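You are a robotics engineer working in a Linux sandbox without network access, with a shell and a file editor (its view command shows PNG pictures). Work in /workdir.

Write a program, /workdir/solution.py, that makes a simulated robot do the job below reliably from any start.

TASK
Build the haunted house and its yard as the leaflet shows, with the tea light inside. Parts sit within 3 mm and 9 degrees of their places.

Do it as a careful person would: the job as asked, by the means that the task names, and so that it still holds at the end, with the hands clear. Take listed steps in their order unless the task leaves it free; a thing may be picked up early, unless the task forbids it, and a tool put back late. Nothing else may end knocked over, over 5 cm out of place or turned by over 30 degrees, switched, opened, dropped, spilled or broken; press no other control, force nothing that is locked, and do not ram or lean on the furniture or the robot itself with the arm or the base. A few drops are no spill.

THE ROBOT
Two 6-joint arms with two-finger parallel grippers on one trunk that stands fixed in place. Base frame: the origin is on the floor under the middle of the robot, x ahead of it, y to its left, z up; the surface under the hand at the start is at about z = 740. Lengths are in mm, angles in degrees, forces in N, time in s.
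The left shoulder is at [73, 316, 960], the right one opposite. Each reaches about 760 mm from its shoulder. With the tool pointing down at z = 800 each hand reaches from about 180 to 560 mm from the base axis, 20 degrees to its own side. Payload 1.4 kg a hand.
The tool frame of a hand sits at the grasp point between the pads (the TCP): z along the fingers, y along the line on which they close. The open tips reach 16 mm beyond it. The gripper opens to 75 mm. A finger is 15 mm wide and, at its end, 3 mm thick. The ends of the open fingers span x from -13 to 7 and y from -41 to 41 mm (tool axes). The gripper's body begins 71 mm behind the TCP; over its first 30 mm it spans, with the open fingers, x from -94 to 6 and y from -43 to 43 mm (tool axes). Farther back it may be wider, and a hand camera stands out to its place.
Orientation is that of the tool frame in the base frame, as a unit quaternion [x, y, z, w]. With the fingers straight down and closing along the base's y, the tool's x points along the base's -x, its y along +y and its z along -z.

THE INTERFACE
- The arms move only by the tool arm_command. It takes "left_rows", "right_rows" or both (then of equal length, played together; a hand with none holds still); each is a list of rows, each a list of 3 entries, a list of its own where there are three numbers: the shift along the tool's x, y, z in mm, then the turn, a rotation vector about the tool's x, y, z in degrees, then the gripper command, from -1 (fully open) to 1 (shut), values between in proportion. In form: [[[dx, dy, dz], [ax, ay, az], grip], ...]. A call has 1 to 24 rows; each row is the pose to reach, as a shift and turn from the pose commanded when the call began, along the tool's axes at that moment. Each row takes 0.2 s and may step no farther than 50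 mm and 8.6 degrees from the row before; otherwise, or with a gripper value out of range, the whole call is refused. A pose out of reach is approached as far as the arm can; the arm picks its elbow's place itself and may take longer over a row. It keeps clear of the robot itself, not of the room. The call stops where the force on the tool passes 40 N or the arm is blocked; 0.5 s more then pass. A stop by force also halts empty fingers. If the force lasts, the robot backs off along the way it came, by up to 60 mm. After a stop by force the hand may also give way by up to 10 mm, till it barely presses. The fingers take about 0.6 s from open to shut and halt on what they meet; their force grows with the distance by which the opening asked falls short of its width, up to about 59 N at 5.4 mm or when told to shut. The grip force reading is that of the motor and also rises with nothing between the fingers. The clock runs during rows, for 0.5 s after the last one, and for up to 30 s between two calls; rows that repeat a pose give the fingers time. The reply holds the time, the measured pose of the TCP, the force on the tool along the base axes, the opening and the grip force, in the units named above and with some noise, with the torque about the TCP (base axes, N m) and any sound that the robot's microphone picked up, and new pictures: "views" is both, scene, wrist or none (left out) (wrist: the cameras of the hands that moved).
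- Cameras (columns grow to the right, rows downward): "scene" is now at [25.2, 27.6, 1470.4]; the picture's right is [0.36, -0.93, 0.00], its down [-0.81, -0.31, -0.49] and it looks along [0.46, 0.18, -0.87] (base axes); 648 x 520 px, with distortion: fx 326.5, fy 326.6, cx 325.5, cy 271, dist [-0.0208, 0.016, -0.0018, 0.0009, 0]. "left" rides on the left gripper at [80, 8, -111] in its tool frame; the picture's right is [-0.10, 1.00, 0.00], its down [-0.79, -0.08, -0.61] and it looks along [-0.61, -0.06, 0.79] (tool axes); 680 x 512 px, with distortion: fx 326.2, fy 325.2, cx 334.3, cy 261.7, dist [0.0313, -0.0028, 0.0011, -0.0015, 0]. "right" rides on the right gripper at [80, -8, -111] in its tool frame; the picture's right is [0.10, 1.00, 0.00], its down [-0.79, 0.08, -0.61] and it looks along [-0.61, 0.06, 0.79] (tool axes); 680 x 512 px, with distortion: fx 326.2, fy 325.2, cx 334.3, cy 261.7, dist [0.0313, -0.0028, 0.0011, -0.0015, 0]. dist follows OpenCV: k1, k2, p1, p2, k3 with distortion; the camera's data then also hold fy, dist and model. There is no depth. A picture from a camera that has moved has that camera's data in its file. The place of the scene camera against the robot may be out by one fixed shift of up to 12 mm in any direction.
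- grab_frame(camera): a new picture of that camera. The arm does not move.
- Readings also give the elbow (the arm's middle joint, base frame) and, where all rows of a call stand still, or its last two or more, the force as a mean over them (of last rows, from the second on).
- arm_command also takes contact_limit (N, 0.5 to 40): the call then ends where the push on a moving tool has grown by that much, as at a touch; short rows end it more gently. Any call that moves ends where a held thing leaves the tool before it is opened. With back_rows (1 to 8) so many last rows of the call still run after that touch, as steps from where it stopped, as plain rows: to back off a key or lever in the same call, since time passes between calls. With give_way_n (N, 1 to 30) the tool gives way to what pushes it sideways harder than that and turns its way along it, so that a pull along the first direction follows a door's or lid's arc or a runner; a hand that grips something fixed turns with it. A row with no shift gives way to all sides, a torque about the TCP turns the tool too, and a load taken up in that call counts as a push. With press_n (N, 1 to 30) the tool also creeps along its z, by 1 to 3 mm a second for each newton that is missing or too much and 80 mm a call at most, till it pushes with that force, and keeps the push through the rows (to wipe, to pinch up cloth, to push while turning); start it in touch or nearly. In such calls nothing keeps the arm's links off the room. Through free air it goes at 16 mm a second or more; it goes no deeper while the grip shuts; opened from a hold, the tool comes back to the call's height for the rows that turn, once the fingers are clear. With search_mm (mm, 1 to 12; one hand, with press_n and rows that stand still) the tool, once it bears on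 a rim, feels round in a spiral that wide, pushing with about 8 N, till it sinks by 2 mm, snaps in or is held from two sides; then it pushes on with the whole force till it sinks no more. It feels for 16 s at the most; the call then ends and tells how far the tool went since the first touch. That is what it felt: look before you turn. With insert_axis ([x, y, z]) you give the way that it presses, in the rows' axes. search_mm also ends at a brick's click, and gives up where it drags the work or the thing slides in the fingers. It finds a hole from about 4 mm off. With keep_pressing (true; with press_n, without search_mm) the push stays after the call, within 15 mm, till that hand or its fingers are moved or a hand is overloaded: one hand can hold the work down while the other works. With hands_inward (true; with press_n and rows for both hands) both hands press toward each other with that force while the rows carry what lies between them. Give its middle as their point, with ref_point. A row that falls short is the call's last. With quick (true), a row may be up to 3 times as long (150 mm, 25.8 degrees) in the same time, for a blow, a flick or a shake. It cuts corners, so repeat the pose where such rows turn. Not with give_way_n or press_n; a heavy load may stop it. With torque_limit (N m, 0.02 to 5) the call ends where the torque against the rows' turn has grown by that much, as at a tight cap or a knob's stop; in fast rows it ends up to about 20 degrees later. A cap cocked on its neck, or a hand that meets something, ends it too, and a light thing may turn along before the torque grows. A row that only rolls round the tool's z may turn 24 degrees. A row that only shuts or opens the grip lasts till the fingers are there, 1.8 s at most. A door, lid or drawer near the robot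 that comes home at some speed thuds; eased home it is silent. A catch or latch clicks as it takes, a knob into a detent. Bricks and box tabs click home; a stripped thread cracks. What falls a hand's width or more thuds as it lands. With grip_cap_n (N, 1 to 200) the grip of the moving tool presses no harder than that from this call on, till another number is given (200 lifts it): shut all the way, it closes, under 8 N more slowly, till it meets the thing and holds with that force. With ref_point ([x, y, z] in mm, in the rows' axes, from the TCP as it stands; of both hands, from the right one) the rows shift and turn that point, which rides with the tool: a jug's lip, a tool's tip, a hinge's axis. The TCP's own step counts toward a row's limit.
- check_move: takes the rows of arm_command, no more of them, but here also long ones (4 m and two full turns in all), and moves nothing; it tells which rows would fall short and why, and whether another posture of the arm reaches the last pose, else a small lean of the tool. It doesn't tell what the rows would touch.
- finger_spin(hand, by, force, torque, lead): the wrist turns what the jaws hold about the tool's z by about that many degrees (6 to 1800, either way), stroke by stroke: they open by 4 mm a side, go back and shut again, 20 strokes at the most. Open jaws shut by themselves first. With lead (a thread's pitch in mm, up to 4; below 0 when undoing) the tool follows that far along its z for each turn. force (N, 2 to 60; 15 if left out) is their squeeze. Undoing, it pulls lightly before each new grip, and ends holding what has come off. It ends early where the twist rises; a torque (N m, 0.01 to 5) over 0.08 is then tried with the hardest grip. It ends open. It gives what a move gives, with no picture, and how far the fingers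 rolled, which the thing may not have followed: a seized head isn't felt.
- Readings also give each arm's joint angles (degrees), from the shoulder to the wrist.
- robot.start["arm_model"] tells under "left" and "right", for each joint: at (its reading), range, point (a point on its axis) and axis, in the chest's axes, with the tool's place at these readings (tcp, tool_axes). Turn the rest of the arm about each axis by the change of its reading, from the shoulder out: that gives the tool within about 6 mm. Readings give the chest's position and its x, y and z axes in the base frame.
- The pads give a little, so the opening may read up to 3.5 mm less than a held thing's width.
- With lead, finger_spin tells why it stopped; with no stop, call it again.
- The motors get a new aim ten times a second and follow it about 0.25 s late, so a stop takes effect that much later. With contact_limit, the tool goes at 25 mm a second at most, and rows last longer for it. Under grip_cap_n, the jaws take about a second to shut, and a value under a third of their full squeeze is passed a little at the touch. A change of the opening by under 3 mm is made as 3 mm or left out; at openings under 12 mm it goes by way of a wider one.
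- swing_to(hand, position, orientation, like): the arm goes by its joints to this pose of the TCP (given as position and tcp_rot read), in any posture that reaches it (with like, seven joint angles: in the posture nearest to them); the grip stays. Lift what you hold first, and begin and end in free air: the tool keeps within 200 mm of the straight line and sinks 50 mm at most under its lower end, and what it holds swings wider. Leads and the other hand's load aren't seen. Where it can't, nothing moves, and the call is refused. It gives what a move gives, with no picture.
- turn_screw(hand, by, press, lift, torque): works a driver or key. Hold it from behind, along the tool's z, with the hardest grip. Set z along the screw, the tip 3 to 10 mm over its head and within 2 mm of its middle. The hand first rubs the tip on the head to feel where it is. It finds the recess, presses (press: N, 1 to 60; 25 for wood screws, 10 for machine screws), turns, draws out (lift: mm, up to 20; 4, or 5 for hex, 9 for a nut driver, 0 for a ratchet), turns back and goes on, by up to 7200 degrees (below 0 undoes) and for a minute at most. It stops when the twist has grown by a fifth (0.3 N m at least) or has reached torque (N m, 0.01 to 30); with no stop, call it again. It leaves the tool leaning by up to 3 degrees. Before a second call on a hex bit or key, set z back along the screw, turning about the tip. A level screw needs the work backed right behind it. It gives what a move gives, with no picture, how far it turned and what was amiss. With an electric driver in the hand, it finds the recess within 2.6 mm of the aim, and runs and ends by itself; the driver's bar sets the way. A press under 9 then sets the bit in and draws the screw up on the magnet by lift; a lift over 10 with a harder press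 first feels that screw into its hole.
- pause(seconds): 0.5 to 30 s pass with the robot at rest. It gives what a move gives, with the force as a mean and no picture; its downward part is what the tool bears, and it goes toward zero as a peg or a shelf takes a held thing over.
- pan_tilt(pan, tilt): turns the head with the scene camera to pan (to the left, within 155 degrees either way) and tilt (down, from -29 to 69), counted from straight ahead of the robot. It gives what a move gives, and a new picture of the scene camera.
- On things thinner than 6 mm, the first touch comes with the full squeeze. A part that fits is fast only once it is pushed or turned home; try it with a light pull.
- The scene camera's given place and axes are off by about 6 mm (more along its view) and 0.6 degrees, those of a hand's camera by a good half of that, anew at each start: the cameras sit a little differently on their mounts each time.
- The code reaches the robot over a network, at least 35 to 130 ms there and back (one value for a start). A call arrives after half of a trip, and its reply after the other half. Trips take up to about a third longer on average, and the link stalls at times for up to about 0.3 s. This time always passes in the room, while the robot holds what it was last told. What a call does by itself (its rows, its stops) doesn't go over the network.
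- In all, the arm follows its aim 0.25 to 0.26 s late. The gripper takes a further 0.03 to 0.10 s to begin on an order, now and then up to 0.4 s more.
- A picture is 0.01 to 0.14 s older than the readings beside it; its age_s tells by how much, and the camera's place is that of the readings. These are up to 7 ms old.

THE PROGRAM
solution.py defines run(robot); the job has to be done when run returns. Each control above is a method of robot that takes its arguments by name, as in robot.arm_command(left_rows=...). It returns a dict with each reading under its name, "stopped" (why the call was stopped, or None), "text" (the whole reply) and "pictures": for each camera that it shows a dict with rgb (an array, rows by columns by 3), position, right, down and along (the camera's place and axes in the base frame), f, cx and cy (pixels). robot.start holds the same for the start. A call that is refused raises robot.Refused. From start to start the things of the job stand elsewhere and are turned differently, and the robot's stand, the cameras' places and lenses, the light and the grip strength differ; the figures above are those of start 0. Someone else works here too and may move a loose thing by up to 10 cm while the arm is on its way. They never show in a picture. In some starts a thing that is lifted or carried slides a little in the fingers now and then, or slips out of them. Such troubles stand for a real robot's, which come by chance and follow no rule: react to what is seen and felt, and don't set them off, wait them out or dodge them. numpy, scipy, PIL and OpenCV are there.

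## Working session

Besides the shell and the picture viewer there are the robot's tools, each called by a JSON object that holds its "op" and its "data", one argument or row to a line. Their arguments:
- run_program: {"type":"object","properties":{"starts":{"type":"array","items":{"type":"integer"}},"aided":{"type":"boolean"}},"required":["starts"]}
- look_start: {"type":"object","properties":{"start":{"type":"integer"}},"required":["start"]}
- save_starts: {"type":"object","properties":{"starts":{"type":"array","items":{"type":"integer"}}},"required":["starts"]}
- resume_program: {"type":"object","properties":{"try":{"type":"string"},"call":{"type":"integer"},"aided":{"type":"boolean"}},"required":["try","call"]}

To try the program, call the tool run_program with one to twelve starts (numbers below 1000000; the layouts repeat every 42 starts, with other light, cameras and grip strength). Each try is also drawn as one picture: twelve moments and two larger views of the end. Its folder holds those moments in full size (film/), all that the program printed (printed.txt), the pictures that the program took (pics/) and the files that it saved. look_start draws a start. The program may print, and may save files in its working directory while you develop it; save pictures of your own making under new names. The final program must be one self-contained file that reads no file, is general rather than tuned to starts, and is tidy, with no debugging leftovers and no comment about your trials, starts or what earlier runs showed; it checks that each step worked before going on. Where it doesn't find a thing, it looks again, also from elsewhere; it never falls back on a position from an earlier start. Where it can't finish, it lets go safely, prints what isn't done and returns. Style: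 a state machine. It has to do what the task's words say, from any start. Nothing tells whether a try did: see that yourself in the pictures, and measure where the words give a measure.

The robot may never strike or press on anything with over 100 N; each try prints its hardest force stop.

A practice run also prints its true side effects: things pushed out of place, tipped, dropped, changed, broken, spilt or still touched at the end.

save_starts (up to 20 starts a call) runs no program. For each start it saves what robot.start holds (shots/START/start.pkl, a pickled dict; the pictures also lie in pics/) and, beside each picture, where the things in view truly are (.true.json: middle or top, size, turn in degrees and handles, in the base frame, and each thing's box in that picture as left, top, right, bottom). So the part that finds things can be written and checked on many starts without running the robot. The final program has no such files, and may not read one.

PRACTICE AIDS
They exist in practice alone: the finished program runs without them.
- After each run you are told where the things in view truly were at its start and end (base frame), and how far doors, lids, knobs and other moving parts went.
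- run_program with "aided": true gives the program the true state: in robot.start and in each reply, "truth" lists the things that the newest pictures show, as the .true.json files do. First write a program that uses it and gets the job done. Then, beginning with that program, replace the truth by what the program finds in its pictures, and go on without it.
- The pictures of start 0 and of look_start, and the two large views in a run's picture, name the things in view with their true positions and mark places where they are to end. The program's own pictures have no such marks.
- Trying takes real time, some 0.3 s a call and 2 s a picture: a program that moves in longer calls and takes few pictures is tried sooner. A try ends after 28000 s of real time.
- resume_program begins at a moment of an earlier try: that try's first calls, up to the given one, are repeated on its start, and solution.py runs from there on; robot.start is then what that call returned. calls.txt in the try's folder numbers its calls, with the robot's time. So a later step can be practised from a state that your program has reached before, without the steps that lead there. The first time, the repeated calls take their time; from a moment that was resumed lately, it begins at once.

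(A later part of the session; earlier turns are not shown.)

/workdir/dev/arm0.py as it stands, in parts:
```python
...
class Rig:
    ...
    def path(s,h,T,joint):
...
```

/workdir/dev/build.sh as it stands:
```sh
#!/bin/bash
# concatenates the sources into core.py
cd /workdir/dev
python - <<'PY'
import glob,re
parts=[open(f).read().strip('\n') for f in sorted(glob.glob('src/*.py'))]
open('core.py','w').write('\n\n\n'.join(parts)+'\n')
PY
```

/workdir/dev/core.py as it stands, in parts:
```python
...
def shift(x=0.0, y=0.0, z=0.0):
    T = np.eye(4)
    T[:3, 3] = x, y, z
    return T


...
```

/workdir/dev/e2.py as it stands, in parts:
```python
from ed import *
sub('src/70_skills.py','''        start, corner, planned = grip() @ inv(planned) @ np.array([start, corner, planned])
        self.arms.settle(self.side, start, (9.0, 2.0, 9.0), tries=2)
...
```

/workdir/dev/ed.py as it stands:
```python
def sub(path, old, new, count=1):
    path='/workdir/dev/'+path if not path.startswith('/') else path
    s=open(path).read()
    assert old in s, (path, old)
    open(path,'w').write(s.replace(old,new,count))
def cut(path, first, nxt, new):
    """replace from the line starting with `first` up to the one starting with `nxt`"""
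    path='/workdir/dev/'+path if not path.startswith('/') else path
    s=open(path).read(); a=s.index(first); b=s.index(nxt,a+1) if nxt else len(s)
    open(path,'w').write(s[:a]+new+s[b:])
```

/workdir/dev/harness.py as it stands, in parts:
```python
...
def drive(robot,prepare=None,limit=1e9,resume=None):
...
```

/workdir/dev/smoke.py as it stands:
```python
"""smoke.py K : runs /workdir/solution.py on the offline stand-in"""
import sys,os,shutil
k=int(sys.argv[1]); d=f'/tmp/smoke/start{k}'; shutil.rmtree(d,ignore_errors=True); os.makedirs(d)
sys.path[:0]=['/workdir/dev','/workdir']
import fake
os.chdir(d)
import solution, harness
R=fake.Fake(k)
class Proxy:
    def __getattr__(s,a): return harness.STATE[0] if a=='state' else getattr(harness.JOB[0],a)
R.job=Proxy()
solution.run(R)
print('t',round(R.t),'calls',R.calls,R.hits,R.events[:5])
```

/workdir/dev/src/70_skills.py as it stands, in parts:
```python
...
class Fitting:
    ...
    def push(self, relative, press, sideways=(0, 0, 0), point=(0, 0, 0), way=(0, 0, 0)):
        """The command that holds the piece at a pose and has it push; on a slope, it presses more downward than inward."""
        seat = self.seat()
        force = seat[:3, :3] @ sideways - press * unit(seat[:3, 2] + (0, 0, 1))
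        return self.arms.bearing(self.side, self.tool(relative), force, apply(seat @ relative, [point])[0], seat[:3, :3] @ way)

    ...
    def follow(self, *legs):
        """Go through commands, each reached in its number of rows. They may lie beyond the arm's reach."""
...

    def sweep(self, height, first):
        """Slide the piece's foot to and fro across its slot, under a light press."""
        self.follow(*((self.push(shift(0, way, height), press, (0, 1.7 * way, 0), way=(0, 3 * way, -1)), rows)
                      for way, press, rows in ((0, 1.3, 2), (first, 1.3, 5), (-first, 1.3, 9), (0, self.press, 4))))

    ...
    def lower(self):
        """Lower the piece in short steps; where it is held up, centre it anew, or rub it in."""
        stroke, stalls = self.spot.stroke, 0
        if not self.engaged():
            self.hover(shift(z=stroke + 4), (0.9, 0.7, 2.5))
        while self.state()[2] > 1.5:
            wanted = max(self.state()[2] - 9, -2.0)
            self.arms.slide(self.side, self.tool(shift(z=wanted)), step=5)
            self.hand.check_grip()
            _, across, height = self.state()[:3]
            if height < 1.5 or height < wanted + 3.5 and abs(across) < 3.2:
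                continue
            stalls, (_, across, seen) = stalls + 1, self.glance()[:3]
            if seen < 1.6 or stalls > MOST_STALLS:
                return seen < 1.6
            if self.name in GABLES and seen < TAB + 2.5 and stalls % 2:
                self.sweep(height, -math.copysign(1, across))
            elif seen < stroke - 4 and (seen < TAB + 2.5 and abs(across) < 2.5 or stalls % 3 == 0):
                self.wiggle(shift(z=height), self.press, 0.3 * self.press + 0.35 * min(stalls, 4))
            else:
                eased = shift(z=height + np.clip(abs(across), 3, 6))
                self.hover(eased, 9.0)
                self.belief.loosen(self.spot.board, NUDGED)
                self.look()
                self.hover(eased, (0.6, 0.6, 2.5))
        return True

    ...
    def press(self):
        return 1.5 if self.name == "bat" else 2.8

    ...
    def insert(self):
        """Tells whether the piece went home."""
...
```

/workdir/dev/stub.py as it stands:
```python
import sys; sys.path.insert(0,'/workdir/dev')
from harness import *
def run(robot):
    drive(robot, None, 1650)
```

```bash
cd /workdir/dev; cp -r src src_bak_039; cat > /tmp/e.py <<'E'
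from ed import *
sub('src/70_skills.py','''    def sweep(self, height, first):
        """Slide the piece's foot to and fro across its slot, under a light press."""
        self.follow(*((self.push(shift(0, way, height), press, (0, 1.7 * way, 0), way=(0, 3 * way, -1)), rows)
''','''    def sweep(self, height, first):
        """Slide the piece's foot to and fro across its slot, first so far, under a light press."""
        self.follow(*((self.push(shift(0, way, height), press, (0, 1.7 * way, 0), way=(0, 3 * way, -1)), rows)
''')
sub('src/70_skills.py','self.sweep(height, -math.copysign(1, across))','self.sweep(height, -math.copysign(0.85 + 0.15 * stalls, across))')
E
PYTHONPATH=. python3 /tmp/e.py && ./build.sh; cat > ../solution.py <<'E'
import sys; sys.path.insert(0,'/workdir/dev')
from harness import *
def prep(J):
    J.arms.adrift={'left':False,'right':False}
def run(robot):
    drive(robot, prep, 262, '/workdir/runs/037_start510/ck_0150.pkl')
E
grep -n "#150 \|#151 \|#149 " ../runs/037_start510/log.txt | grep -v "(" | head
```

```text
539: 253.2 #149     l jaws<take_hold rows 2 lag [-0.8 0.8 -3.8] w 3.0 F [-0.6 -1.0 0.5] 
540: 254.9 #150     l slide<rise rows 5 lag [1.1 0.7 4.5] w 3.0 F [2.0 0.1 -1.4] 
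541: 254.9 #150     drawn door gable True
542: 254.9 #150 CARRY door gable cpu 45
543: 258.6 #151     r travel<park rows 15 lag [-0.1 -1.1 3.6] w 47.7 F [-0.1 1.3 -0.2] 
```

{"op": "resume_program", "data": {
  "try": "037_start510",
  "call": 150
}}

```text
start 510: the program ran to its end; ended at 322 s after 48 calls; force stops 0; side effects: none; picture: runs/040_start510/film.png
truly, at the start (base frame, mm): yard base middle [425.0, 60.0, 746.0], turned -90.0 degrees; side wall middle [319.0, 405.0, 783.0], turned -86.0 degrees; side wall middle [328.0, 269.0, 783.0], turned -86.0 degrees; window gable middle [488.0, 280.0, 805.0], turned -86.0 degrees; door gable middle [478.0, 416.0, 805.0], turned -86.0 degrees; chimney ridge middle [255.0, 386.0, 775.0], turned -86.0 degrees; bat cutout middle [264.0, 252.0, 765.0], turned -86.0 degrees; forked tree middle [394.0, 402.0, 800.0], turned -86.0 degrees; tall tree middle [403.0, 282.0, 805.0], turned -86.0 degrees; gravestone cutout middle [415.0, -110.0, 768.0], turned -90.0 degrees; gravestone cutout middle [415.0, -245.0, 768.0], turned -90.0 degrees; ghost cutout middle [415.0, -180.0, 777.0], turned -90.0 degrees; yard pumpkin middle [415.0, -313.0, 770.0], turned -90.0 degrees; picket fence middle [485.0, -155.0, 767.0], turned -90.0 degrees; picket fence middle [485.0, -275.0, 767.0], turned -90.0 degrees; roof board middle [353.0, -87.0, 763.0], turned -169.0 degrees
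truly, at the end (base frame, mm): yard base middle [422.0, 59.0, 746.0], turned -90.0 degrees; side wall middle [464.0, 136.0, 783.0], turned 0.0 degrees; side wall middle [464.0, 52.0, 783.0], turned 0.0 degrees; window gable middle [506.0, 94.0, 806.0], turned -90.0 degrees; door gable middle [422.0, 94.0, 806.0], turned -90.0 degrees; chimney ridge middle [255.0, 386.0, 775.0], turned -86.0 degrees; bat cutout middle [264.0, 252.0, 765.0], turned -86.0 degrees; forked tree middle [394.0, 402.0, 800.0], turned -86.0 degrees; tall tree middle [403.0, 282.0, 805.0], turned -86.0 degrees; gravestone cutout middle [415.0, -110.0, 768.0], turned -90.0 degrees; gravestone cutout middle [415.0, -245.0, 768.0], turned -90.0 degrees; ghost cutout middle [415.0, -180.0, 777.0], turned -90.0 degrees; yard pumpkin middle [415.0, -313.0, 770.0], turned -90.0 degrees; picket fence middle [485.0, -155.0, 767.0], turned -90.0 degrees; picket fence middle [485.0, -275.0, 767.0], turned -90.0 degrees; roof board middle [353.0, -87.0, 763.0], turned -169.0 degrees
322 Not done: door gable, ridge, left roof board, right roof board, bat, forked tree, tall tree, left gravestone, right gravestone, pumpkin, ghost, left fence, right fence
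```

```bash
cd /workdir/dev; grep -v "(\|: ok" ../runs/040_start510/log.txt | cut -c1-160 | tail -50
```

```text
 262.1 #152     l travel<go rows 14 lag [0.0 -0.2 -0.1] w 3.0 F [-3.1 1.6 -1.8] 
 262.1 #152 FIT door gable cpu 1
 270.4 #154     r travel<post_watcher rows 25 lag [0.8 1.5 -0.1] w 47.7 F [-1.2 -0.3 0.4] 
 272.6 #157     l slide<hover rows 2 lag [0.8 1.0 4.0] w 3.0 F [-4.3 2.8 -2.1] state [0.6 -1.5 71.9 -0.4 0.0 -0.1]
 273.7 #158     l slide<settle rows 2 lag [1.1 0.4 4.7] w 3.0 F [-0.6 0.2 -1.5] state [0.4 -1.0 71.9 -0.3 0.1 -0.1]
 274.7 #159     l slide<settle rows 2 lag [-0.0 1.4 3.8] w 3.0 F [2.5 -2.5 0.3] state [1.2 0.2 72.1 -0.1 -0.1 -0.2]
 275.8 #160     l slide<settle rows 2 lag [0.5 1.2 4.7] w 3.0 F [-2.1 1.5 -2.7] state [0.5 -0.8 72.7 -0.2 0.0 0.1]
 277.0 #161     l slide<lower rows 3 lag [0.4 1.8 -0.3] w 3.0 F [2.1 -0.9 0.7] state [0.8 0.9 66.0 0.1 -0.1 0.0]
 278.3 #162     l slide<lower rows 3 lag [0.2 1.5 -1.5] w 3.0 F [0.2 -0.9 0.5] state [0.3 -0.1 54.9 0.0 -0.0 0.1]
 279.5 #163     l slide<lower rows 3 lag [-0.3 0.8 -3.3] w 3.0 F [0.0 0.1 0.4] state [0.1 -0.4 45.3 -0.3 -0.0 -0.2]
 280.7 #164     l slide<lower rows 3 lag [-0.8 1.3 -2.3] w 3.0 F [0.4 -0.4 0.9] state [0.6 -0.0 35.3 -0.1 0.1 0.1]
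 282.0 #165     l slide<lower rows 3 lag [-0.6 1.2 -12.2] w 3.0 F [3.3 -2.0 7.2] state [1.2 0.3 34.6 0.3 -0.2 -0.2]
 282.0 #167   GLANCE lower door gable aim [0.0 -0.0] read [2.3 1.6 -35.4] seen [0.2 1.1 -34.8] state [0.2 1.1 35.2 0.2 -0.3 -0.4]
 284.1 #168     l slide<hover rows 2 lag [0.4 1.3 5.4] w 3.0 F [1.0 -0.8 -1.7] state [1.2 0.8 36.0 0.2 -0.2 0.1]
 286.1 #171     l slide<hover rows 2 lag [0.1 0.3 0.8] w 3.0 F [-0.2 0.6 -0.4] state [0.6 -0.1 36.1 0.0 0.0 -0.1]
 287.2 #172     l slide<settle rows 2 lag [0.3 -0.0 3.5] w 3.0 F [-6.6 3.2 -2.1] state [0.3 0.7 37.9 0.2 0.0 -0.0]
 288.2 #173     l slide<settle rows 2 lag [-0.9 1.3 -1.2] w 3.0 F [-2.2 1.1 0.1] state [0.6 0.5 37.0 0.0 0.0 -0.0]
 289.4 #174     l slide<lower rows 3 lag [-1.4 1.8 -11.0] w 3.0 F [5.1 -4.5 7.2] state [0.3 1.5 35.1 0.1 0.1 -0.1]
 289.4 #176   GLANCE lower door gable aim [0.0 -0.0] read [0.3 1.6 -34.9] seen [-0.0 1.3 -34.3] state [-0.0 1.3 35.7 0.1 -0.1 -0.5]
 291.5 #177     l slide<hover rows 2 lag [-0.2 0.5 4.0] w 3.0 F [-1.5 0.0 -0.2] state [0.5 0.2 37.6 -0.1 0.2 0.1]
 293.8 #180     l slide<hover rows 2 lag [-0.9 1.0 1.4] w 3.0 F [3.2 -3.3 1.1] state [1.1 1.6 38.6 0.1 -0.1 -0.2]
 294.9 #181     l slide<settle rows 2 lag [0.0 1.1 2.3] w 3.0 F [2.8 -1.6 0.7] state [0.7 0.6 37.8 0.1 -0.1 0.2]
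 295.9 #182     l slide<settle rows 2 lag [-0.9 0.8 2.3] w 3.0 F [3.1 -2.0 0.3] state [0.1 0.4 37.8 0.0 -0.0 -0.1]
 297.1 #183     l slide<lower rows 3 lag [-1.3 1.3 -4.9] w 3.0 F [0.0 0.0 1.0] state [0.8 0.0 29.7 -0.2 0.1 0.2]
 298.4 #184     l slide<lower rows 3 lag [-0.5 1.0 -2.2] w 3.0 F [-1.8 0.2 0.0] state [1.0 0.1 20.9 -0.1 -0.0 -0.1]
 299.6 #185     l slide<lower rows 3 lag [-0.9 2.1 -3.9] w 3.0 F [0.7 -0.5 0.8] state [1.2 -0.2 11.9 -0.2 -0.1 0.1]
 300.9 #186     l slide<lower rows 3 lag [-1.2 1.8 -8.4] w 3.0 F [2.5 -1.7 5.2] state [0.8 0.3 7.5 -0.2 0.0 -0.2]
 300.9 #188   GLANCE lower door gable aim [0.0 -0.0] read [1.0 0.1 -62.5] seen [-0.0 -0.6 -62.0] state [-0.0 -0.6 8.0 -0.0 0.0 -0.4]
 306.6 #189     l follow<sweep rows 20 lag [-3.2 2.1 -3.4] w 3.0 F [-2.8 2.6 0.5] state [0.9 -1.8 0.2 -0.7 0.0 -0.2]
 306.6 #191   GLANCE press_home door gable aim [0.0 -0.0] read [0.7 -1.4 -69.8] seen [-0.0 -1.5 -69.6] state [-0.0 -1.5 0.4 -0.7 -0.0 -0.4]
 306.6 #191   INSERT door gable left lap manner 0 OK 36s
 306.6 #191 RELEASE door gable cpu 9
 308.7 #192     l relax<let_go rows 2 lag [-0.0 1.0 -0.2] w 3.0 F [-2.6 1.9 0.1] 
 309.9 #193     l jaws<let_go rows 2 lag [-0.3 0.8 -0.3] w 12.9 F [0.6 -0.6 -0.4] 
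 312.3 #194     l slide<withdraw rows 8 lag [1.4 -0.6 4.6] w 12.9 F [-1.3 2.0 -2.2] 
 312.3 #194 CHECK door gable cpu 9
 312.3 #195     offset door gable [0.3 0.3]
 312.3 #195 EXAMINE door gable cpu 9
 312.3 #196     strayed [] of ['left roof board', 'right roof board']
 312.3 #196   at base [418.0 60.5 751.7] yaw -89.8 tilt 0.1
 312.3 #196   at left rack [373.9 341.7 752.1] yaw -85.9 tilt 0.1
 312.3 #196   at right rack [380.4 -214.0 752.2] yaw -90.0 tilt 0.0
 312.3 #196   at left roof board [272.5 -221.1 753.2] yaw -83.5 tilt 0.7
 312.3 #196   at right roof board [353.1 -85.1 753.1] yaw -169.0 tilt 0.3
 312.3 #196   at tea light [459.5 95.3 743.8] yaw 135.2 tilt 0.4
 312.3 #196 FINISH door gable cpu 9
 317.7 #197     l travel<park rows 20 lag [-2.3 0.9 0.1] w 12.9 F [-0.5 -0.5 -0.9] 
 322.4 #198     r travel<park rows 20 lag [1.2 0.0 3.1] w 47.7 F [-0.9 3.0 -4.3] 
 322.4 #198 PRINT Not done: door gable, ridge, left roof board, right roof board, bat, forked tree, tall tree, left gravestone, right gravestone, pumpkin, ghost
 322.4 #198 end rss 185 cpu 9.473002157
```

```bash
cd /workdir/runs; for r in 027 030 031 035 036 037; do echo -n "$r: "; for d in ${r}_start*; do n=${d#*start}; echo -n "$((n%42)) "; done; echo; done; cd ../dev; cp stub.py ../solution.py; timeout 550 python3 smoke.py 18 2>&1 | tail -5
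```

```text
027: 3 14 
030: 0 7 11 16 20 27 31 36 37 38 41 14 
031: 1 2 3 4 5 6 8 9 10 12 13 15 
035: 17 18 19 21 22 23 24 25 26 28 29 30 
036: 29 32 33 34 35 39 40 7 11 14 18 29 
037: 0 6 8 11 15 18 23 25 31 34 37 40 
790 The haunted house and its yard are built.
t 790 calls 513 {'ARRANGE tea light l fine left wall': -2.0, 'ARRANGE tea light l fine base': -5.5, 'FIT tea light r fine base': -0.9, 'RELEASE tea light r fine base': -5.7, 'RELEASE left gravestone r fine base': -0.6, 'RELEASE right gravestone r fine base': -2.5} []
```

{"op": "run_program", "data": {
  "starts": [547,548,549,550,551,552,555,556,558,559,562,564]
}}

```text
start 547: the program ran to its end; ended at 947 s after 633 calls; force stops 0; side effects: none; picture: runs/041_start547/film.png
truly, at the start (base frame, mm): yard base middle [390.0, 17.0, 746.0], turned -93.0 degrees; side wall middle [255.0, 363.0, 783.0], turned -91.0 degrees; side wall middle [253.0, 227.0, 783.0], turned -91.0 degrees; window gable middle [413.0, 225.0, 805.0], turned -91.0 degrees; door gable middle [415.0, 361.0, 805.0], turned -91.0 degrees; chimney ridge middle [189.0, 351.0, 775.0], turned -91.0 degrees; bat cutout middle [187.0, 216.0, 765.0], turned -91.0 degrees; forked tree middle [329.0, 354.0, 800.0], turned -91.0 degrees; tall tree middle [328.0, 234.0, 805.0], turned -91.0 degrees; gravestone cutout middle [340.0, -157.0, 768.0], turned -85.0 degrees; gravestone cutout middle [351.0, -292.0, 768.0], turned -85.0 degrees; ghost cutout middle [345.0, -227.0, 777.0], turned -85.0 degrees; yard pumpkin middle [356.0, -359.0, 770.0], turned -85.0 degrees; picket fence middle [413.0, -196.0, 767.0], turned -85.0 degrees; picket fence middle [423.0, -316.0, 767.0], turned -85.0 degrees; roof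 board middle [263.0, -168.0, 763.0], turned -162.0 degrees
truly, at the end (base frame, mm): yard base middle [388.0, 17.0, 746.0], turned -93.0 degrees; side wall middle [434.0, 93.0, 783.0], turned -3.0 degrees; side wall middle [430.0, 9.0, 783.0], turned -3.0 degrees; window gable middle [474.0, 49.0, 806.0], turned -93.0 degrees; door gable middle [390.0, 53.0, 806.0], turned -93.0 degrees; chimney ridge middle [422.0, 51.0, 875.0], turned -3.0 degrees; bat cutout middle [370.0, 54.0, 880.0], turned -93.0 degrees; forked tree middle [440.0, -59.0, 800.0], turned -93.0 degrees; tall tree middle [440.0, -59.0, 813.0], turned -3.0 degrees; gravestone cutout middle [368.0, -30.0, 768.0], turned -93.0 degrees; gravestone cutout middle [366.0, -74.0, 768.0], turned -93.0 degrees; ghost cutout middle [340.0, 105.0, 777.0], turned -93.0 degrees; yard pumpkin middle [329.0, -2.0, 770.0], turned -93.0 degrees; picket fence middle [295.0, 91.0, 768.0], turned -93.0 degrees; picket fence middle [289.0, -48.0, 768.0], turned -93.0 degrees; roof board middle [430.0, 10.0, 848.0], turned -93.0 degrees
947 The haunted house and its yard are built.

start 548: the program ran to its end; ended at 1044 s after 693 calls; force stops 0; side effects: none; picture: runs/041_start548/film.png
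truly, at the start (base frame, mm): yard base middle [486.0, 149.0, 746.0], turned -90.0 degrees; side wall middle [375.0, 499.0, 783.0], turned -91.0 degrees; side wall middle [373.0, 363.0, 783.0], turned -91.0 degrees; window gable middle [533.0, 361.0, 805.0], turned -91.0 degrees; door gable middle [535.0, 497.0, 805.0], turned -91.0 degrees; chimney ridge middle [310.0, 487.0, 775.0], turned -91.0 degrees; bat cutout middle [308.0, 352.0, 765.0], turned -91.0 degrees; forked tree middle [450.0, 490.0, 800.0], turned -91.0 degrees; tall tree middle [448.0, 370.0, 805.0], turned -91.0 degrees; gravestone cutout middle [439.0, -18.0, 768.0], turned -87.0 degrees; gravestone cutout middle [446.0, -153.0, 768.0], turned -87.0 degrees; ghost cutout middle [443.0, -88.0, 777.0], turned -87.0 degrees; yard pumpkin middle [450.0, -221.0, 770.0], turned -87.0 degrees; picket fence middle [511.0, -59.0, 767.0], turned -87.0 degrees; picket fence middle [518.0, -179.0, 767.0], turned -87.0 degrees; roof board middle [341.0, -53.0, 763.0], turned -87.0 degrees
truly, at the end (base frame, mm): yard base middle [484.0, 150.0, 746.0], turned -90.0 degrees; side wall middle [527.0, 227.0, 783.0], turned 179.0 degrees; side wall middle [526.0, 143.0, 783.0], turned -1.0 degrees; window gable middle [568.0, 185.0, 806.0], turned -90.0 degrees; door gable middle [484.0, 185.0, 806.0], turned -90.0 degrees; chimney ridge middle [517.0, 185.0, 875.0], turned 0.0 degrees; bat cutout middle [464.0, 185.0, 880.0], turned -90.0 degrees; forked tree middle [539.0, 76.0, 800.0], turned -90.0 degrees; tall tree middle [539.0, 76.0, 813.0], turned -1.0 degrees; gravestone cutout middle [466.0, 102.0, 768.0], turned -90.0 degrees; gravestone cutout middle [466.0, 58.0, 768.0], turned -90.0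 degrees; ghost cutout middle [433.0, 236.0, 777.0], turned -90.0 degrees; yard pumpkin middle [426.0, 128.0, 770.0], turned -90.0 degrees; picket fence middle [389.0, 221.0, 768.0], turned -90.0 degrees; picket fence middle [388.0, 81.0, 768.0], turned -90.0 degrees; roof board middle [525.0, 144.0, 848.0], turned -90.0 degrees
1044 The haunted house and its yard are built.

start 549: the program ran to its end; ended at 1218 s after 792 calls; force stops 0; side effects: none; picture: runs/041_start549/film.png
truly, at the start (base frame, mm): yard base middle [503.0, 67.0, 746.0], turned -86.0 degrees; side wall middle [435.0, 413.0, 783.0], turned -88.0 degrees; side wall middle [439.0, 278.0, 783.0], turned -88.0 degrees; window gable middle [599.0, 282.0, 805.0], turned -88.0 degrees; door gable middle [595.0, 418.0, 805.0], turned -88.0 degrees; chimney ridge middle [371.0, 398.0, 775.0], turned -88.0 degrees; bat cutout middle [374.0, 264.0, 765.0], turned -88.0 degrees; forked tree middle [510.0, 408.0, 800.0], turned -88.0 degrees; tall tree middle [514.0, 288.0, 805.0], turned -88.0 degrees; gravestone cutout middle [515.0, -104.0, 768.0], turned -86.0 degrees; gravestone cutout middle [523.0, -238.0, 768.0], turned -86.0 degrees; ghost cutout middle [519.0, -174.0, 777.0], turned -86.0 degrees; yard pumpkin middle [528.0, -306.0, 770.0], turned -86.0 degrees; picket fence middle [587.0, -144.0, 767.0], turned -86.0 degrees; picket fence middle [595.0, -264.0, 767.0], turned -86.0 degrees; roof board middle [417.0, -140.0, 763.0], turned -86.0 degrees
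truly, at the end (base frame, mm): yard base middle [501.0, 67.0, 746.0], turned -86.0 degrees; side wall middle [537.0, 146.0, 783.0], turned 4.0 degrees; side wall middle [543.0, 62.0, 783.0], turned 4.0 degrees; window gable middle [582.0, 107.0, 806.0], turned -86.0 degrees; door gable middle [498.0, 101.0, 806.0], turned -86.0 degrees; chimney ridge middle [531.0, 104.0, 875.0], turned 4.0 degrees; bat cutout middle [479.0, 100.0, 880.0], turned -87.0 degrees; forked tree middle [561.0, -4.0, 800.0], turned -86.0 degrees; tall tree middle [561.0, -4.0, 813.0], turned 4.0 degrees; gravestone cutout middle [486.0, 17.0, 768.0], turned -86.0 degrees; gravestone cutout middle [489.0, -26.0, 768.0], turned -86.0 degrees; ghost cutout middle [443.0, 148.0, 777.0], turned -86.0 degrees; yard pumpkin middle [445.0, 41.0, 770.0], turned -86.0 degrees; picket fence middle [400.0, 129.0, 768.0], turned -86.0 degrees; picket fence middle [410.0, -10.0, 768.0], turned -86.0 degrees; roof board middle [543.0, 64.0, 848.0], turned -86.0 degrees
363 pick: the base is not where it was
382 pick: the base is not where it was
1218 The haunted house and its yard are built.

start 550: the program ran to its end; ended at 1034 s after 701 calls; force stops 0; side effects: none; picture: runs/041_start550/film.png
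truly, at the start (base frame, mm): yard base middle [425.0, 60.0, 746.0], turned -90.0 degrees; side wall middle [318.0, 399.0, 783.0], turned -88.0 degrees; side wall middle [322.0, 263.0, 783.0], turned -88.0 degrees; window gable middle [481.0, 268.0, 805.0], turned -88.0 degrees; door gable middle [478.0, 404.0, 805.0], turned -88.0 degrees; chimney ridge middle [253.0, 384.0, 775.0], turned -88.0 degrees; bat cutout middle [257.0, 249.0, 765.0], turned -88.0 degrees; forked tree middle [393.0, 393.0, 800.0], turned -88.0 degrees; tall tree middle [396.0, 273.0, 805.0], turned -88.0 degrees; gravestone cutout middle [395.0, -101.0, 768.0], turned -87.0 degrees; gravestone cutout middle [402.0, -236.0, 768.0], turned -87.0 degrees; ghost cutout middle [399.0, -171.0, 777.0], turned -87.0 degrees; yard pumpkin middle [406.0, -304.0, 770.0], turned -87.0 degrees; picket fence middle [467.0, -143.0, 767.0], turned -87.0 degrees; picket fence middle [474.0, -262.0, 767.0], turned -87.0 degrees; roof board middle [242.0, -114.0, 763.0], turned -56.0 degrees
truly, at the end (base frame, mm): yard base middle [422.0, 57.0, 746.0], turned -90.0 degrees; side wall middle [464.0, 135.0, 783.0], turned 0.0 degrees; side wall middle [464.0, 51.0, 783.0], turned 0.0 degrees; window gable middle [506.0, 93.0, 806.0], turned -90.0 degrees; door gable middle [422.0, 93.0, 806.0], turned -90.0 degrees; chimney ridge middle [454.0, 93.0, 875.0], turned 0.0 degrees; bat cutout middle [402.0, 93.0, 880.0], turned -90.0 degrees; forked tree middle [477.0, -16.0, 800.0], turned -90.0 degrees; tall tree middle [477.0, -16.0, 813.0], turned 0.0 degrees; gravestone cutout middle [404.0, 10.0, 768.0], turned -90.0 degrees; gravestone cutout middle [404.0, -34.0, 768.0], turned -90.0 degrees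; ghost cutout middle [370.0, 142.0, 777.0], turned -89.0 degrees; yard pumpkin middle [364.0, 35.0, 770.0], turned -90.0 degrees; picket fence middle [326.0, 127.0, 768.0], turned -90.0 degrees; picket fence middle [326.0, -13.0, 768.0], turned -90.0 degrees; roof board middle [463.0, 52.0, 848.0], turned -90.0 degrees
881 fit: the ghost does not go in
1034 The haunted house and its yard are built.

start 551: the program ran to its end; ended at 1272 s after 763 calls; force stops 0; side effects: none; picture: runs/041_start551/film.png
truly, at the start (base frame, mm): yard base middle [450.0, 129.0, 746.0], turned -177.0 degrees; side wall middle [439.0, 464.0, 783.0], turned -88.0 degrees; side wall middle [443.0, 328.0, 783.0], turned -88.0 degrees; window gable middle [603.0, 333.0, 805.0], turned -88.0 degrees; door gable middle [599.0, 469.0, 805.0], turned -88.0 degrees; chimney ridge middle [374.0, 449.0, 775.0], turned -88.0 degrees; bat cutout middle [378.0, 314.0, 765.0], turned -88.0 degrees; forked tree middle [514.0, 459.0, 800.0], turned -88.0 degrees; tall tree middle [518.0, 339.0, 805.0], turned -88.0 degrees; gravestone cutout middle [526.0, -62.0, 768.0], turned -99.0 degrees; gravestone cutout middle [505.0, -195.0, 768.0], turned -99.0 degrees; ghost cutout middle [515.0, -131.0, 777.0], turned -99.0 degrees; yard pumpkin middle [494.0, -263.0, 770.0], turned -99.0 degrees; picket fence middle [588.0, -117.0, 767.0], turned -99.0 degrees; picket fence middle [569.0, -236.0, 767.0], turned -99.0 degrees; roof board middle [422.0, -76.0, 763.0], turned -99.0 degrees
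truly, at the end (base frame, mm): yard base middle [397.0, 111.0, 746.0], turned -177.0 degrees; side wall middle [476.0, 73.0, 783.0], turned -87.0 degrees; side wall middle [392.0, 68.0, 783.0], turned -87.0 degrees; window gable middle [437.0, 29.0, 806.0], turned -177.0 degrees; door gable middle [432.0, 112.0, 806.0], turned -177.0 degrees; chimney ridge middle [434.0, 80.0, 875.0], turned -87.0 degrees; bat cutout middle [431.0, 132.0, 880.0], turned -176.0 degrees; forked tree middle [326.0, 52.0, 800.0], turned -177.0 degrees; tall tree middle [327.0, 52.0, 813.0], turned -87.0 degrees; gravestone cutout middle [348.0, 126.0, 768.0], turned -177.0 degrees; gravestone cutout middle [304.0, 124.0, 768.0], turned -177.0 degrees; ghost cutout middle [479.0, 167.0, 777.0], turned -177.0 degrees; yard pumpkin middle [372.0, 167.0, 770.0], turned -177.0 degrees; picket fence middle [462.0, 210.0, 768.0], turned -177.0 degrees; picket fence middle [322.0, 203.0, 768.0], turned -177.0 degrees; roof board middle [394.0, 68.0, 848.0], turned -177.0 degrees
1272 The haunted house and its yard are built.

start 552: the program ran to its end; ended at 860 s after 570 calls; force stops 0; side effects: none; picture: runs/041_start552/film.png
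truly, at the start (base frame, mm): yard base middle [425.0, 60.0, 746.0], turned -90.0 degrees; side wall middle [319.0, 405.0, 783.0], turned -86.0 degrees; side wall middle [328.0, 269.0, 783.0], turned -86.0 degrees; window gable middle [488.0, 280.0, 805.0], turned -86.0 degrees; door gable middle [478.0, 416.0, 805.0], turned -86.0 degrees; chimney ridge middle [255.0, 386.0, 775.0], turned -86.0 degrees; bat cutout middle [264.0, 252.0, 765.0], turned -86.0 degrees; forked tree middle [394.0, 402.0, 800.0], turned -86.0 degrees; tall tree middle [403.0, 282.0, 805.0], turned -86.0 degrees; gravestone cutout middle [415.0, -110.0, 768.0], turned -90.0 degrees; gravestone cutout middle [415.0, -245.0, 768.0], turned -90.0 degrees; ghost cutout middle [415.0, -180.0, 777.0], turned -90.0 degrees; yard pumpkin middle [415.0, -313.0, 770.0], turned -90.0 degrees; picket fence middle [485.0, -155.0, 767.0], turned -90.0 degrees; picket fence middle [485.0, -275.0, 767.0], turned -90.0 degrees; roof board middle [353.0, -87.0, 763.0], turned -169.0 degrees
truly, at the end (base frame, mm): yard base middle [423.0, 60.0, 746.0], turned -90.0 degrees; side wall middle [465.0, 137.0, 783.0], turned 0.0 degrees; side wall middle [465.0, 53.0, 783.0], turned 0.0 degrees; window gable middle [507.0, 95.0, 806.0], turned -90.0 degrees; door gable middle [423.0, 95.0, 806.0], turned -90.0 degrees; chimney ridge middle [456.0, 95.0, 875.0], turned 0.0 degrees; bat cutout middle [403.0, 95.0, 880.0], turned -90.0 degrees; forked tree middle [478.0, -14.0, 800.0], turned -90.0 degrees; tall tree middle [479.0, -14.0, 813.0], turned 0.0 degrees; gravestone cutout middle [405.0, 12.0, 768.0], turned -90.0 degrees; gravestone cutout middle [405.0, -32.0, 768.0], turned -90.0 degrees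; ghost cutout middle [371.0, 145.0, 777.0], turned -90.0 degrees; yard pumpkin middle [365.0, 37.0, 770.0], turned -90.0 degrees; picket fence middle [327.0, 130.0, 768.0], turned -90.0 degrees; picket fence middle [327.0, -11.0, 768.0], turned -90.0 degrees; roof board middle [465.0, 54.0, 848.0], turned -90.0 degrees
860 The haunted house and its yard are built.

start 555: the program ran to its end; ended at 912 s after 604 calls; force stops 0; side effects: none; picture: runs/041_start555/film.png
truly, at the start (base frame, mm): yard base middle [478.0, 8.0, 746.0], turned -89.0 degrees; side wall middle [377.0, 357.0, 783.0], turned -90.0 degrees; side wall middle [376.0, 221.0, 783.0], turned -90.0 degrees; window gable middle [536.0, 221.0, 805.0], turned -90.0 degrees; door gable middle [537.0, 357.0, 805.0], turned -90.0 degrees; chimney ridge middle [311.0, 344.0, 775.0], turned -90.0 degrees; bat cutout middle [311.0, 209.0, 765.0], turned -90.0 degrees; forked tree middle [451.0, 349.0, 800.0], turned -90.0 degrees; tall tree middle [451.0, 229.0, 805.0], turned -90.0 degrees; gravestone cutout middle [464.0, -161.0, 768.0], turned -93.0 degrees; gravestone cutout middle [456.0, -296.0, 768.0], turned -93.0 degrees; ghost cutout middle [460.0, -231.0, 777.0], turned -93.0 degrees; yard pumpkin middle [453.0, -364.0, 770.0], turned -93.0 degrees; picket fence middle [531.0, -210.0, 767.0], turned -93.0 degrees; picket fence middle [524.0, -330.0, 767.0], turned -93.0 degrees; roof board middle [316.0, -156.0, 763.0], turned 164.0 degrees
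truly, at the end (base frame, mm): yard base middle [473.0, 6.0, 746.0], turned -89.0 degrees; side wall middle [513.0, 84.0, 783.0], turned 1.0 degrees; side wall middle [515.0, 0.0, 783.0], turned 1.0 degrees; window gable middle [556.0, 43.0, 806.0], turned -89.0 degrees; door gable middle [472.0, 42.0, 806.0], turned -89.0 degrees; chimney ridge middle [505.0, 42.0, 875.0], turned 1.0 degrees; bat cutout middle [452.0, 41.0, 880.0], turned -86.0 degrees; forked tree middle [529.0, -67.0, 800.0], turned -89.0 degrees; tall tree middle [529.0, -67.0, 813.0], turned 1.0 degrees; gravestone cutout middle [456.0, -42.0, 768.0], turned -89.0 degrees; gravestone cutout middle [456.0, -86.0, 768.0], turned -89.0 degrees; ghost cutout middle [419.0, 90.0, 777.0], turned -89.0 degrees; yard pumpkin middle [415.0, -17.0, 770.0], turned -89.0 degrees; picket fence middle [376.0, 74.0, 768.0], turned -89.0 degrees; picket fence middle [378.0, -65.0, 768.0], turned -89.0 degrees; roof board middle [514.0, 2.0, 848.0], turned -89.0 degrees
912 The haunted house and its yard are built.

start 556: the program ran to its end; ended at 898 s after 586 calls; force stops 0; side effects: none; picture: runs/041_start556/film.png
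truly, at the start (base frame, mm): yard base middle [525.0, 110.0, 746.0], turned -90.0 degrees; side wall middle [420.0, 458.0, 783.0], turned -88.0 degrees; side wall middle [426.0, 322.0, 783.0], turned -88.0 degrees; window gable middle [586.0, 329.0, 805.0], turned -88.0 degrees; door gable middle [580.0, 465.0, 805.0], turned -88.0 degrees; chimney ridge middle [356.0, 442.0, 775.0], turned -88.0 degrees; bat cutout middle [361.0, 308.0, 765.0], turned -88.0 degrees; forked tree middle [495.0, 453.0, 800.0], turned -88.0 degrees; tall tree middle [500.0, 333.0, 805.0], turned -88.0 degrees; gravestone cutout middle [521.0, -70.0, 768.0], turned -90.0 degrees; gravestone cutout middle [521.0, -205.0, 768.0], turned -90.0 degrees; ghost cutout middle [521.0, -140.0, 777.0], turned -90.0 degrees; yard pumpkin middle [521.0, -273.0, 770.0], turned -90.0 degrees; picket fence middle [591.0, -115.0, 767.0], turned -90.0 degrees; picket fence middle [591.0, -235.0, 767.0], turned -90.0 degrees; roof board middle [441.0, -66.0, 763.0], turned -105.0 degrees
truly, at the end (base frame, mm): yard base middle [435.0, 111.0, 746.0], turned -99.0 degrees; side wall middle [488.0, 180.0, 783.0], turned -9.0 degrees; side wall middle [475.0, 97.0, 783.0], turned -9.0 degrees; window gable middle [523.0, 132.0, 806.0], turned -99.0 degrees; door gable middle [440.0, 145.0, 806.0], turned -99.0 degrees; chimney ridge middle [473.0, 140.0, 875.0], turned -9.0 degrees; bat cutout middle [421.0, 149.0, 880.0], turned -98.0 degrees; forked tree middle [478.0, 29.0, 800.0], turned -99.0 degrees; tall tree middle [477.0, 29.0, 813.0], turned -8.0 degrees; gravestone cutout middle [410.0, 66.0, 768.0], turned -99.0 degrees; gravestone cutout middle [403.0, 23.0, 768.0], turned -99.0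 degrees; ghost cutout middle [397.0, 203.0, 777.0], turned -99.0 degrees; yard pumpkin middle [374.0, 98.0, 770.0], turned -99.0 degrees; picket fence middle [351.0, 195.0, 768.0], turned -99.0 degrees; picket fence middle [329.0, 57.0, 768.0], turned -99.0 degrees; roof board middle [476.0, 99.0, 848.0], turned -99.0 degrees
898 The haunted house and its yard are built.

start 558: the program ran to its end; ended at 895 s after 582 calls; force stops 0; side effects: none; picture: runs/041_start558/film.png
truly, at the start (base frame, mm): yard base middle [392.0, 64.0, 746.0], turned -95.0 degrees; side wall middle [380.0, 403.0, 783.0], turned -90.0 degrees; side wall middle [380.0, 267.0, 783.0], turned -90.0 degrees; window gable middle [540.0, 267.0, 805.0], turned -90.0 degrees; door gable middle [540.0, 403.0, 805.0], turned -90.0 degrees; chimney ridge middle [315.0, 389.0, 775.0], turned -90.0 degrees; bat cutout middle [315.0, 255.0, 765.0], turned -90.0 degrees; forked tree middle [455.0, 395.0, 800.0], turned -90.0 degrees; tall tree middle [455.0, 275.0, 805.0], turned -90.0 degrees; gravestone cutout middle [465.0, -110.0, 768.0], turned -90.0 degrees; gravestone cutout middle [465.0, -245.0, 768.0], turned -90.0 degrees; ghost cutout middle [465.0, -180.0, 777.0], turned -90.0 degrees; yard pumpkin middle [465.0, -313.0, 770.0], turned -90.0 degrees; picket fence middle [535.0, -155.0, 767.0], turned -90.0 degrees; picket fence middle [535.0, -275.0, 767.0], turned -90.0 degrees; roof board middle [311.0, -90.0, 763.0], turned -41.0 degrees
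truly, at the end (base frame, mm): yard base middle [386.0, 63.0, 746.0], turned -95.0 degrees; side wall middle [435.0, 137.0, 783.0], turned -5.0 degrees; side wall middle [428.0, 53.0, 783.0], turned -5.0 degrees; window gable middle [473.0, 92.0, 806.0], turned -95.0 degrees; door gable middle [389.0, 98.0, 806.0], turned -95.0 degrees; chimney ridge middle [422.0, 96.0, 875.0], turned -5.0 degrees; bat cutout middle [369.0, 100.0, 880.0], turned -96.0 degrees; forked tree middle [435.0, -15.0, 800.0], turned -95.0 degrees; tall tree middle [435.0, -15.0, 813.0], turned -8.0 degrees; gravestone cutout middle [365.0, 17.0, 768.0], turned -95.0 degrees; gravestone cutout middle [361.0, -27.0, 768.0], turned -95.0 degrees; ghost cutout middle [342.0, 152.0, 777.0], turned -95.0 degrees; yard pumpkin middle [327.0, 46.0, 770.0], turned -95.0 degrees; picket fence middle [296.0, 141.0, 768.0], turned -95.0 degrees; picket fence middle [285.0, 1.0, 768.0], turned -95.0 degrees; roof board middle [427.0, 55.0, 848.0], turned -95.0 degrees
706 pick: no free way for the left arm
895 The haunted house and its yard are built.

start 559: the program ran to its end; ended at 1015 s after 701 calls; force stops 0; side effects: none; picture: runs/041_start559/film.png
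truly, at the start (base frame, mm): yard base middle [383.0, 63.0, 746.0], turned -87.0 degrees; side wall middle [314.0, 413.0, 783.0], turned -93.0 degrees; side wall middle [308.0, 278.0, 783.0], turned -93.0 degrees; window gable middle [468.0, 270.0, 805.0], turned -93.0 degrees; door gable middle [474.0, 406.0, 805.0], turned -93.0 degrees; chimney ridge middle [249.0, 403.0, 775.0], turned -93.0 degrees; bat cutout middle [242.0, 269.0, 765.0], turned -93.0 degrees; forked tree middle [389.0, 402.0, 800.0], turned -93.0 degrees; tall tree middle [383.0, 282.0, 805.0], turned -93.0 degrees; gravestone cutout middle [408.0, -109.0, 768.0], turned -91.0 degrees; gravestone cutout middle [405.0, -244.0, 768.0], turned -91.0 degrees; ghost cutout middle [406.0, -179.0, 777.0], turned -91.0 degrees; yard pumpkin middle [403.0, -312.0, 770.0], turned -91.0 degrees; picket fence middle [477.0, -156.0, 767.0], turned -91.0 degrees; picket fence middle [474.0, -276.0, 767.0], turned -91.0 degrees; roof board middle [307.0, -137.0, 763.0], turned -91.0 degrees
truly, at the end (base frame, mm): yard base middle [384.0, 63.0, 746.0], turned -87.0 degrees; side wall middle [422.0, 142.0, 783.0], turned 3.0 degrees; side wall middle [426.0, 58.0, 783.0], turned 3.0 degrees; window gable middle [466.0, 102.0, 806.0], turned -87.0 degrees; door gable middle [382.0, 98.0, 806.0], turned -87.0 degrees; chimney ridge middle [414.0, 99.0, 875.0], turned 3.0 degrees; bat cutout middle [362.0, 97.0, 880.0], turned -87.0 degrees; forked tree middle [442.0, -9.0, 800.0], turned -87.0 degrees; tall tree middle [442.0, -8.0, 813.0], turned 3.0 degrees; gravestone cutout middle [368.0, 14.0, 768.0], turned -87.0 degrees; gravestone cutout middle [370.0, -30.0, 768.0], turned -87.0 degrees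; ghost cutout middle [328.0, 145.0, 777.0], turned -88.0 degrees; yard pumpkin middle [327.0, 38.0, 770.0], turned -87.0 degrees; picket fence middle [284.0, 128.0, 768.0], turned -87.0 degrees; picket fence middle [291.0, -12.0, 768.0], turned -87.0 degrees; roof board middle [426.0, 59.0, 848.0], turned -87.0 degrees
1015 The haunted house and its yard are built.

start 562: the program ran to its end; ended at 951 s after 641 calls; force stops 0; side effects: none; picture: runs/041_start562/film.png
truly, at the start (base frame, mm): yard base middle [496.0, 60.0, 746.0], turned -85.0 degrees; side wall middle [388.0, 416.0, 783.0], turned -92.0 degrees; side wall middle [383.0, 280.0, 783.0], turned -92.0 degrees; window gable middle [543.0, 275.0, 805.0], turned -92.0 degrees; door gable middle [548.0, 410.0, 805.0], turned -92.0 degrees; chimney ridge middle [322.0, 405.0, 775.0], turned -92.0 degrees; bat cutout middle [318.0, 271.0, 765.0], turned -92.0 degrees; forked tree middle [463.0, 406.0, 800.0], turned -92.0 degrees; tall tree middle [458.0, 286.0, 805.0], turned -92.0 degrees; gravestone cutout middle [466.0, -113.0, 768.0], turned -90.0 degrees; gravestone cutout middle [467.0, -248.0, 768.0], turned -90.0 degrees; ghost cutout middle [467.0, -183.0, 777.0], turned -90.0 degrees; yard pumpkin middle [468.0, -316.0, 770.0], turned -90.0 degrees; picket fence middle [537.0, -157.0, 767.0], turned -90.0 degrees; picket fence middle [537.0, -277.0, 767.0], turned -90.0 degrees; roof board middle [334.0, -94.0, 763.0], turned -114.0 degrees
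truly, at the end (base frame, mm): yard base middle [493.0, 60.0, 746.0], turned -85.0 degrees; side wall middle [528.0, 141.0, 783.0], turned 5.0 degrees; side wall middle [536.0, 57.0, 783.0], turned 5.0 degrees; window gable middle [573.0, 103.0, 806.0], turned -85.0 degrees; door gable middle [490.0, 95.0, 806.0], turned -85.0 degrees; chimney ridge middle [522.0, 98.0, 875.0], turned 5.0 degrees; bat cutout middle [470.0, 93.0, 880.0], turned -85.0 degrees; forked tree middle [555.0, -9.0, 800.0], turned -85.0 degrees; tall tree middle [555.0, -9.0, 813.0], turned 4.0 degrees; gravestone cutout middle [480.0, 10.0, 768.0], turned -84.0 degrees; gravestone cutout middle [484.0, -34.0, 768.0], turned -85.0 degrees; ghost cutout middle [433.0, 139.0, 777.0], turned -85.0 degrees; yard pumpkin middle [438.0, 33.0, 770.0], turned -85.0 degrees; picket fence middle [391.0, 120.0, 768.0], turned -85.0 degrees; picket fence middle [404.0, -19.0, 768.0], turned -85.0 degrees; roof board middle [535.0, 58.0, 848.0], turned -85.0 degrees
951 The haunted house and its yard are built.

start 564: the program ran to its end; ended at 1055 s after 631 calls; force stops 0; side effects: none; picture: runs/041_start564/film.png
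truly, at the start (base frame, mm): yard base middle [465.0, 15.0, 746.0], turned 10.0 degrees; side wall middle [430.0, 353.0, 783.0], turned -90.0 degrees; side wall middle [430.0, 217.0, 783.0], turned -90.0 degrees; window gable middle [590.0, 217.0, 805.0], turned -90.0 degrees; door gable middle [590.0, 353.0, 805.0], turned -90.0 degrees; chimney ridge middle [365.0, 339.0, 775.0], turned -90.0 degrees; bat cutout middle [365.0, 205.0, 765.0], turned -90.0 degrees; forked tree middle [505.0, 345.0, 800.0], turned -90.0 degrees; tall tree middle [505.0, 225.0, 805.0], turned -90.0 degrees; gravestone cutout middle [521.0, -161.0, 768.0], turned -89.0 degrees; gravestone cutout middle [523.0, -296.0, 768.0], turned -89.0 degrees; ghost cutout middle [522.0, -231.0, 777.0], turned -89.0 degrees; yard pumpkin middle [524.0, -364.0, 770.0], turned -89.0 degrees; picket fence middle [592.0, -205.0, 767.0], turned -89.0 degrees; picket fence middle [594.0, -325.0, 767.0], turned -89.0 degrees; roof board middle [422.0, -193.0, 763.0], turned -89.0 degrees
truly, at the end (base frame, mm): yard base middle [410.0, 18.0, 746.0], turned 11.0 degrees; side wall middle [326.0, 45.0, 783.0], turned 101.0 degrees; side wall middle [409.0, 61.0, 783.0], turned 101.0 degrees; window gable middle [360.0, 94.0, 806.0], turned 11.0 degrees; door gable middle [376.0, 11.0, 806.0], turned 11.0 degrees; chimney ridge middle [369.0, 43.0, 875.0], turned 101.0 degrees; bat cutout middle [379.0, -8.0, 880.0], turned 11.0 degrees; forked tree middle [472.0, 86.0, 800.0], turned 11.0 degrees; tall tree middle [472.0, 86.0, 813.0], turned 101.0 degrees; gravestone cutout middle [460.0, 9.0, 768.0], turned 11.0 degrees; gravestone cutout middle [503.0, 17.0, 768.0], turned 11.0 degrees; ghost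 cutout middle [336.0, -49.0, 777.0], turned 11.0 degrees; yard pumpkin middle [442.0, -35.0, 770.0], turned 11.0 degrees; picket fence middle [359.0, -89.0, 768.0], turned 11.0 degrees; picket fence middle [497.0, -64.0, 768.0], turned 11.0 degrees; roof board middle [328.0, 45.0, 848.0], turned -169.0 degrees
328 pick: the left rack is not where it was
1055 The haunted house and its yard are built.
```

```bash
cd /workdir; ls runs/041_start549 | grep -v "^fit_\|^ck_"; ls runs/041_start549/film; cd dev; cat ins.py | head -30; python3 ins.py '041_*' | tail -30
```

```text
calls.pkl
calls.txt
film
film.png
log.txt
pics
printed.txt
solution.py
00_0s.png
01_77s.png
02_134s.png
03_205s.png
04_265s.png
05_373s.png
06_470s.png
07_606s.png
08_698s.png
09_863s.png
10_1011s.png
11_1218s.png
import glob,re,sys
from collections import defaultdict
S=defaultdict(list)
for f in sorted(glob.glob('/workdir/runs/'+sys.argv[1]+'/log.txt')):
    st=f.split('start')[-1].split('/')[0]; cur=None
    for l in open(f):
        m=re.search(r'INSERT (.*) (left|right) (\w+) manner (\S+) (OK|FAIL) (\d+)s',l)
        if m:
            key=(m[1],m[3]); 
            if S[key] and S[key][-1][0]==st and S[key][-1][1][-1]=='x': S[key][-1][1]+='o' if m[5]=='OK' else 'x'
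            else: S[key].append([st,'o' if m[5]=='OK' else 'x'])
for k,v in S.items():
    print(f'{k[0]:17s}{k[1]:7s}', f'first {sum(x[1]=="o" for x in v)}/{len(v)}',' '.join(f'{a}:{len(b)}{b[-1]}' for a,b in v if b!='o'))
tea light        recess  first 11/12 551:2o
left wall        slot    first 12/12 
right wall       slot    first 12/12 
window gable     lap     first 12/12 
door gable       lap     first 12/12 
ridge            lap     first 12/12 
left roof board  pegs    first 12/12 
right roof board pegs    first 11/12 555:2o
bat              lap     first 12/12 
forked tree      slot    first 20/20 
tall tree        lap     first 12/12 
left gravestone  slot    first 13/13 
right gravestone slot    first 12/12 
pumpkin          slot    first 19/21 549:2o 559:3o
ghost            slot    first 14/15 550:4o
left fence       slot    first 13/13 
right fence      slot    first 12/12 
tea light        flat    first 3/3 
window gable     slot    first 2/2 
ridge            slot    first 1/1 
left roof board  flat    first 4/4 
```

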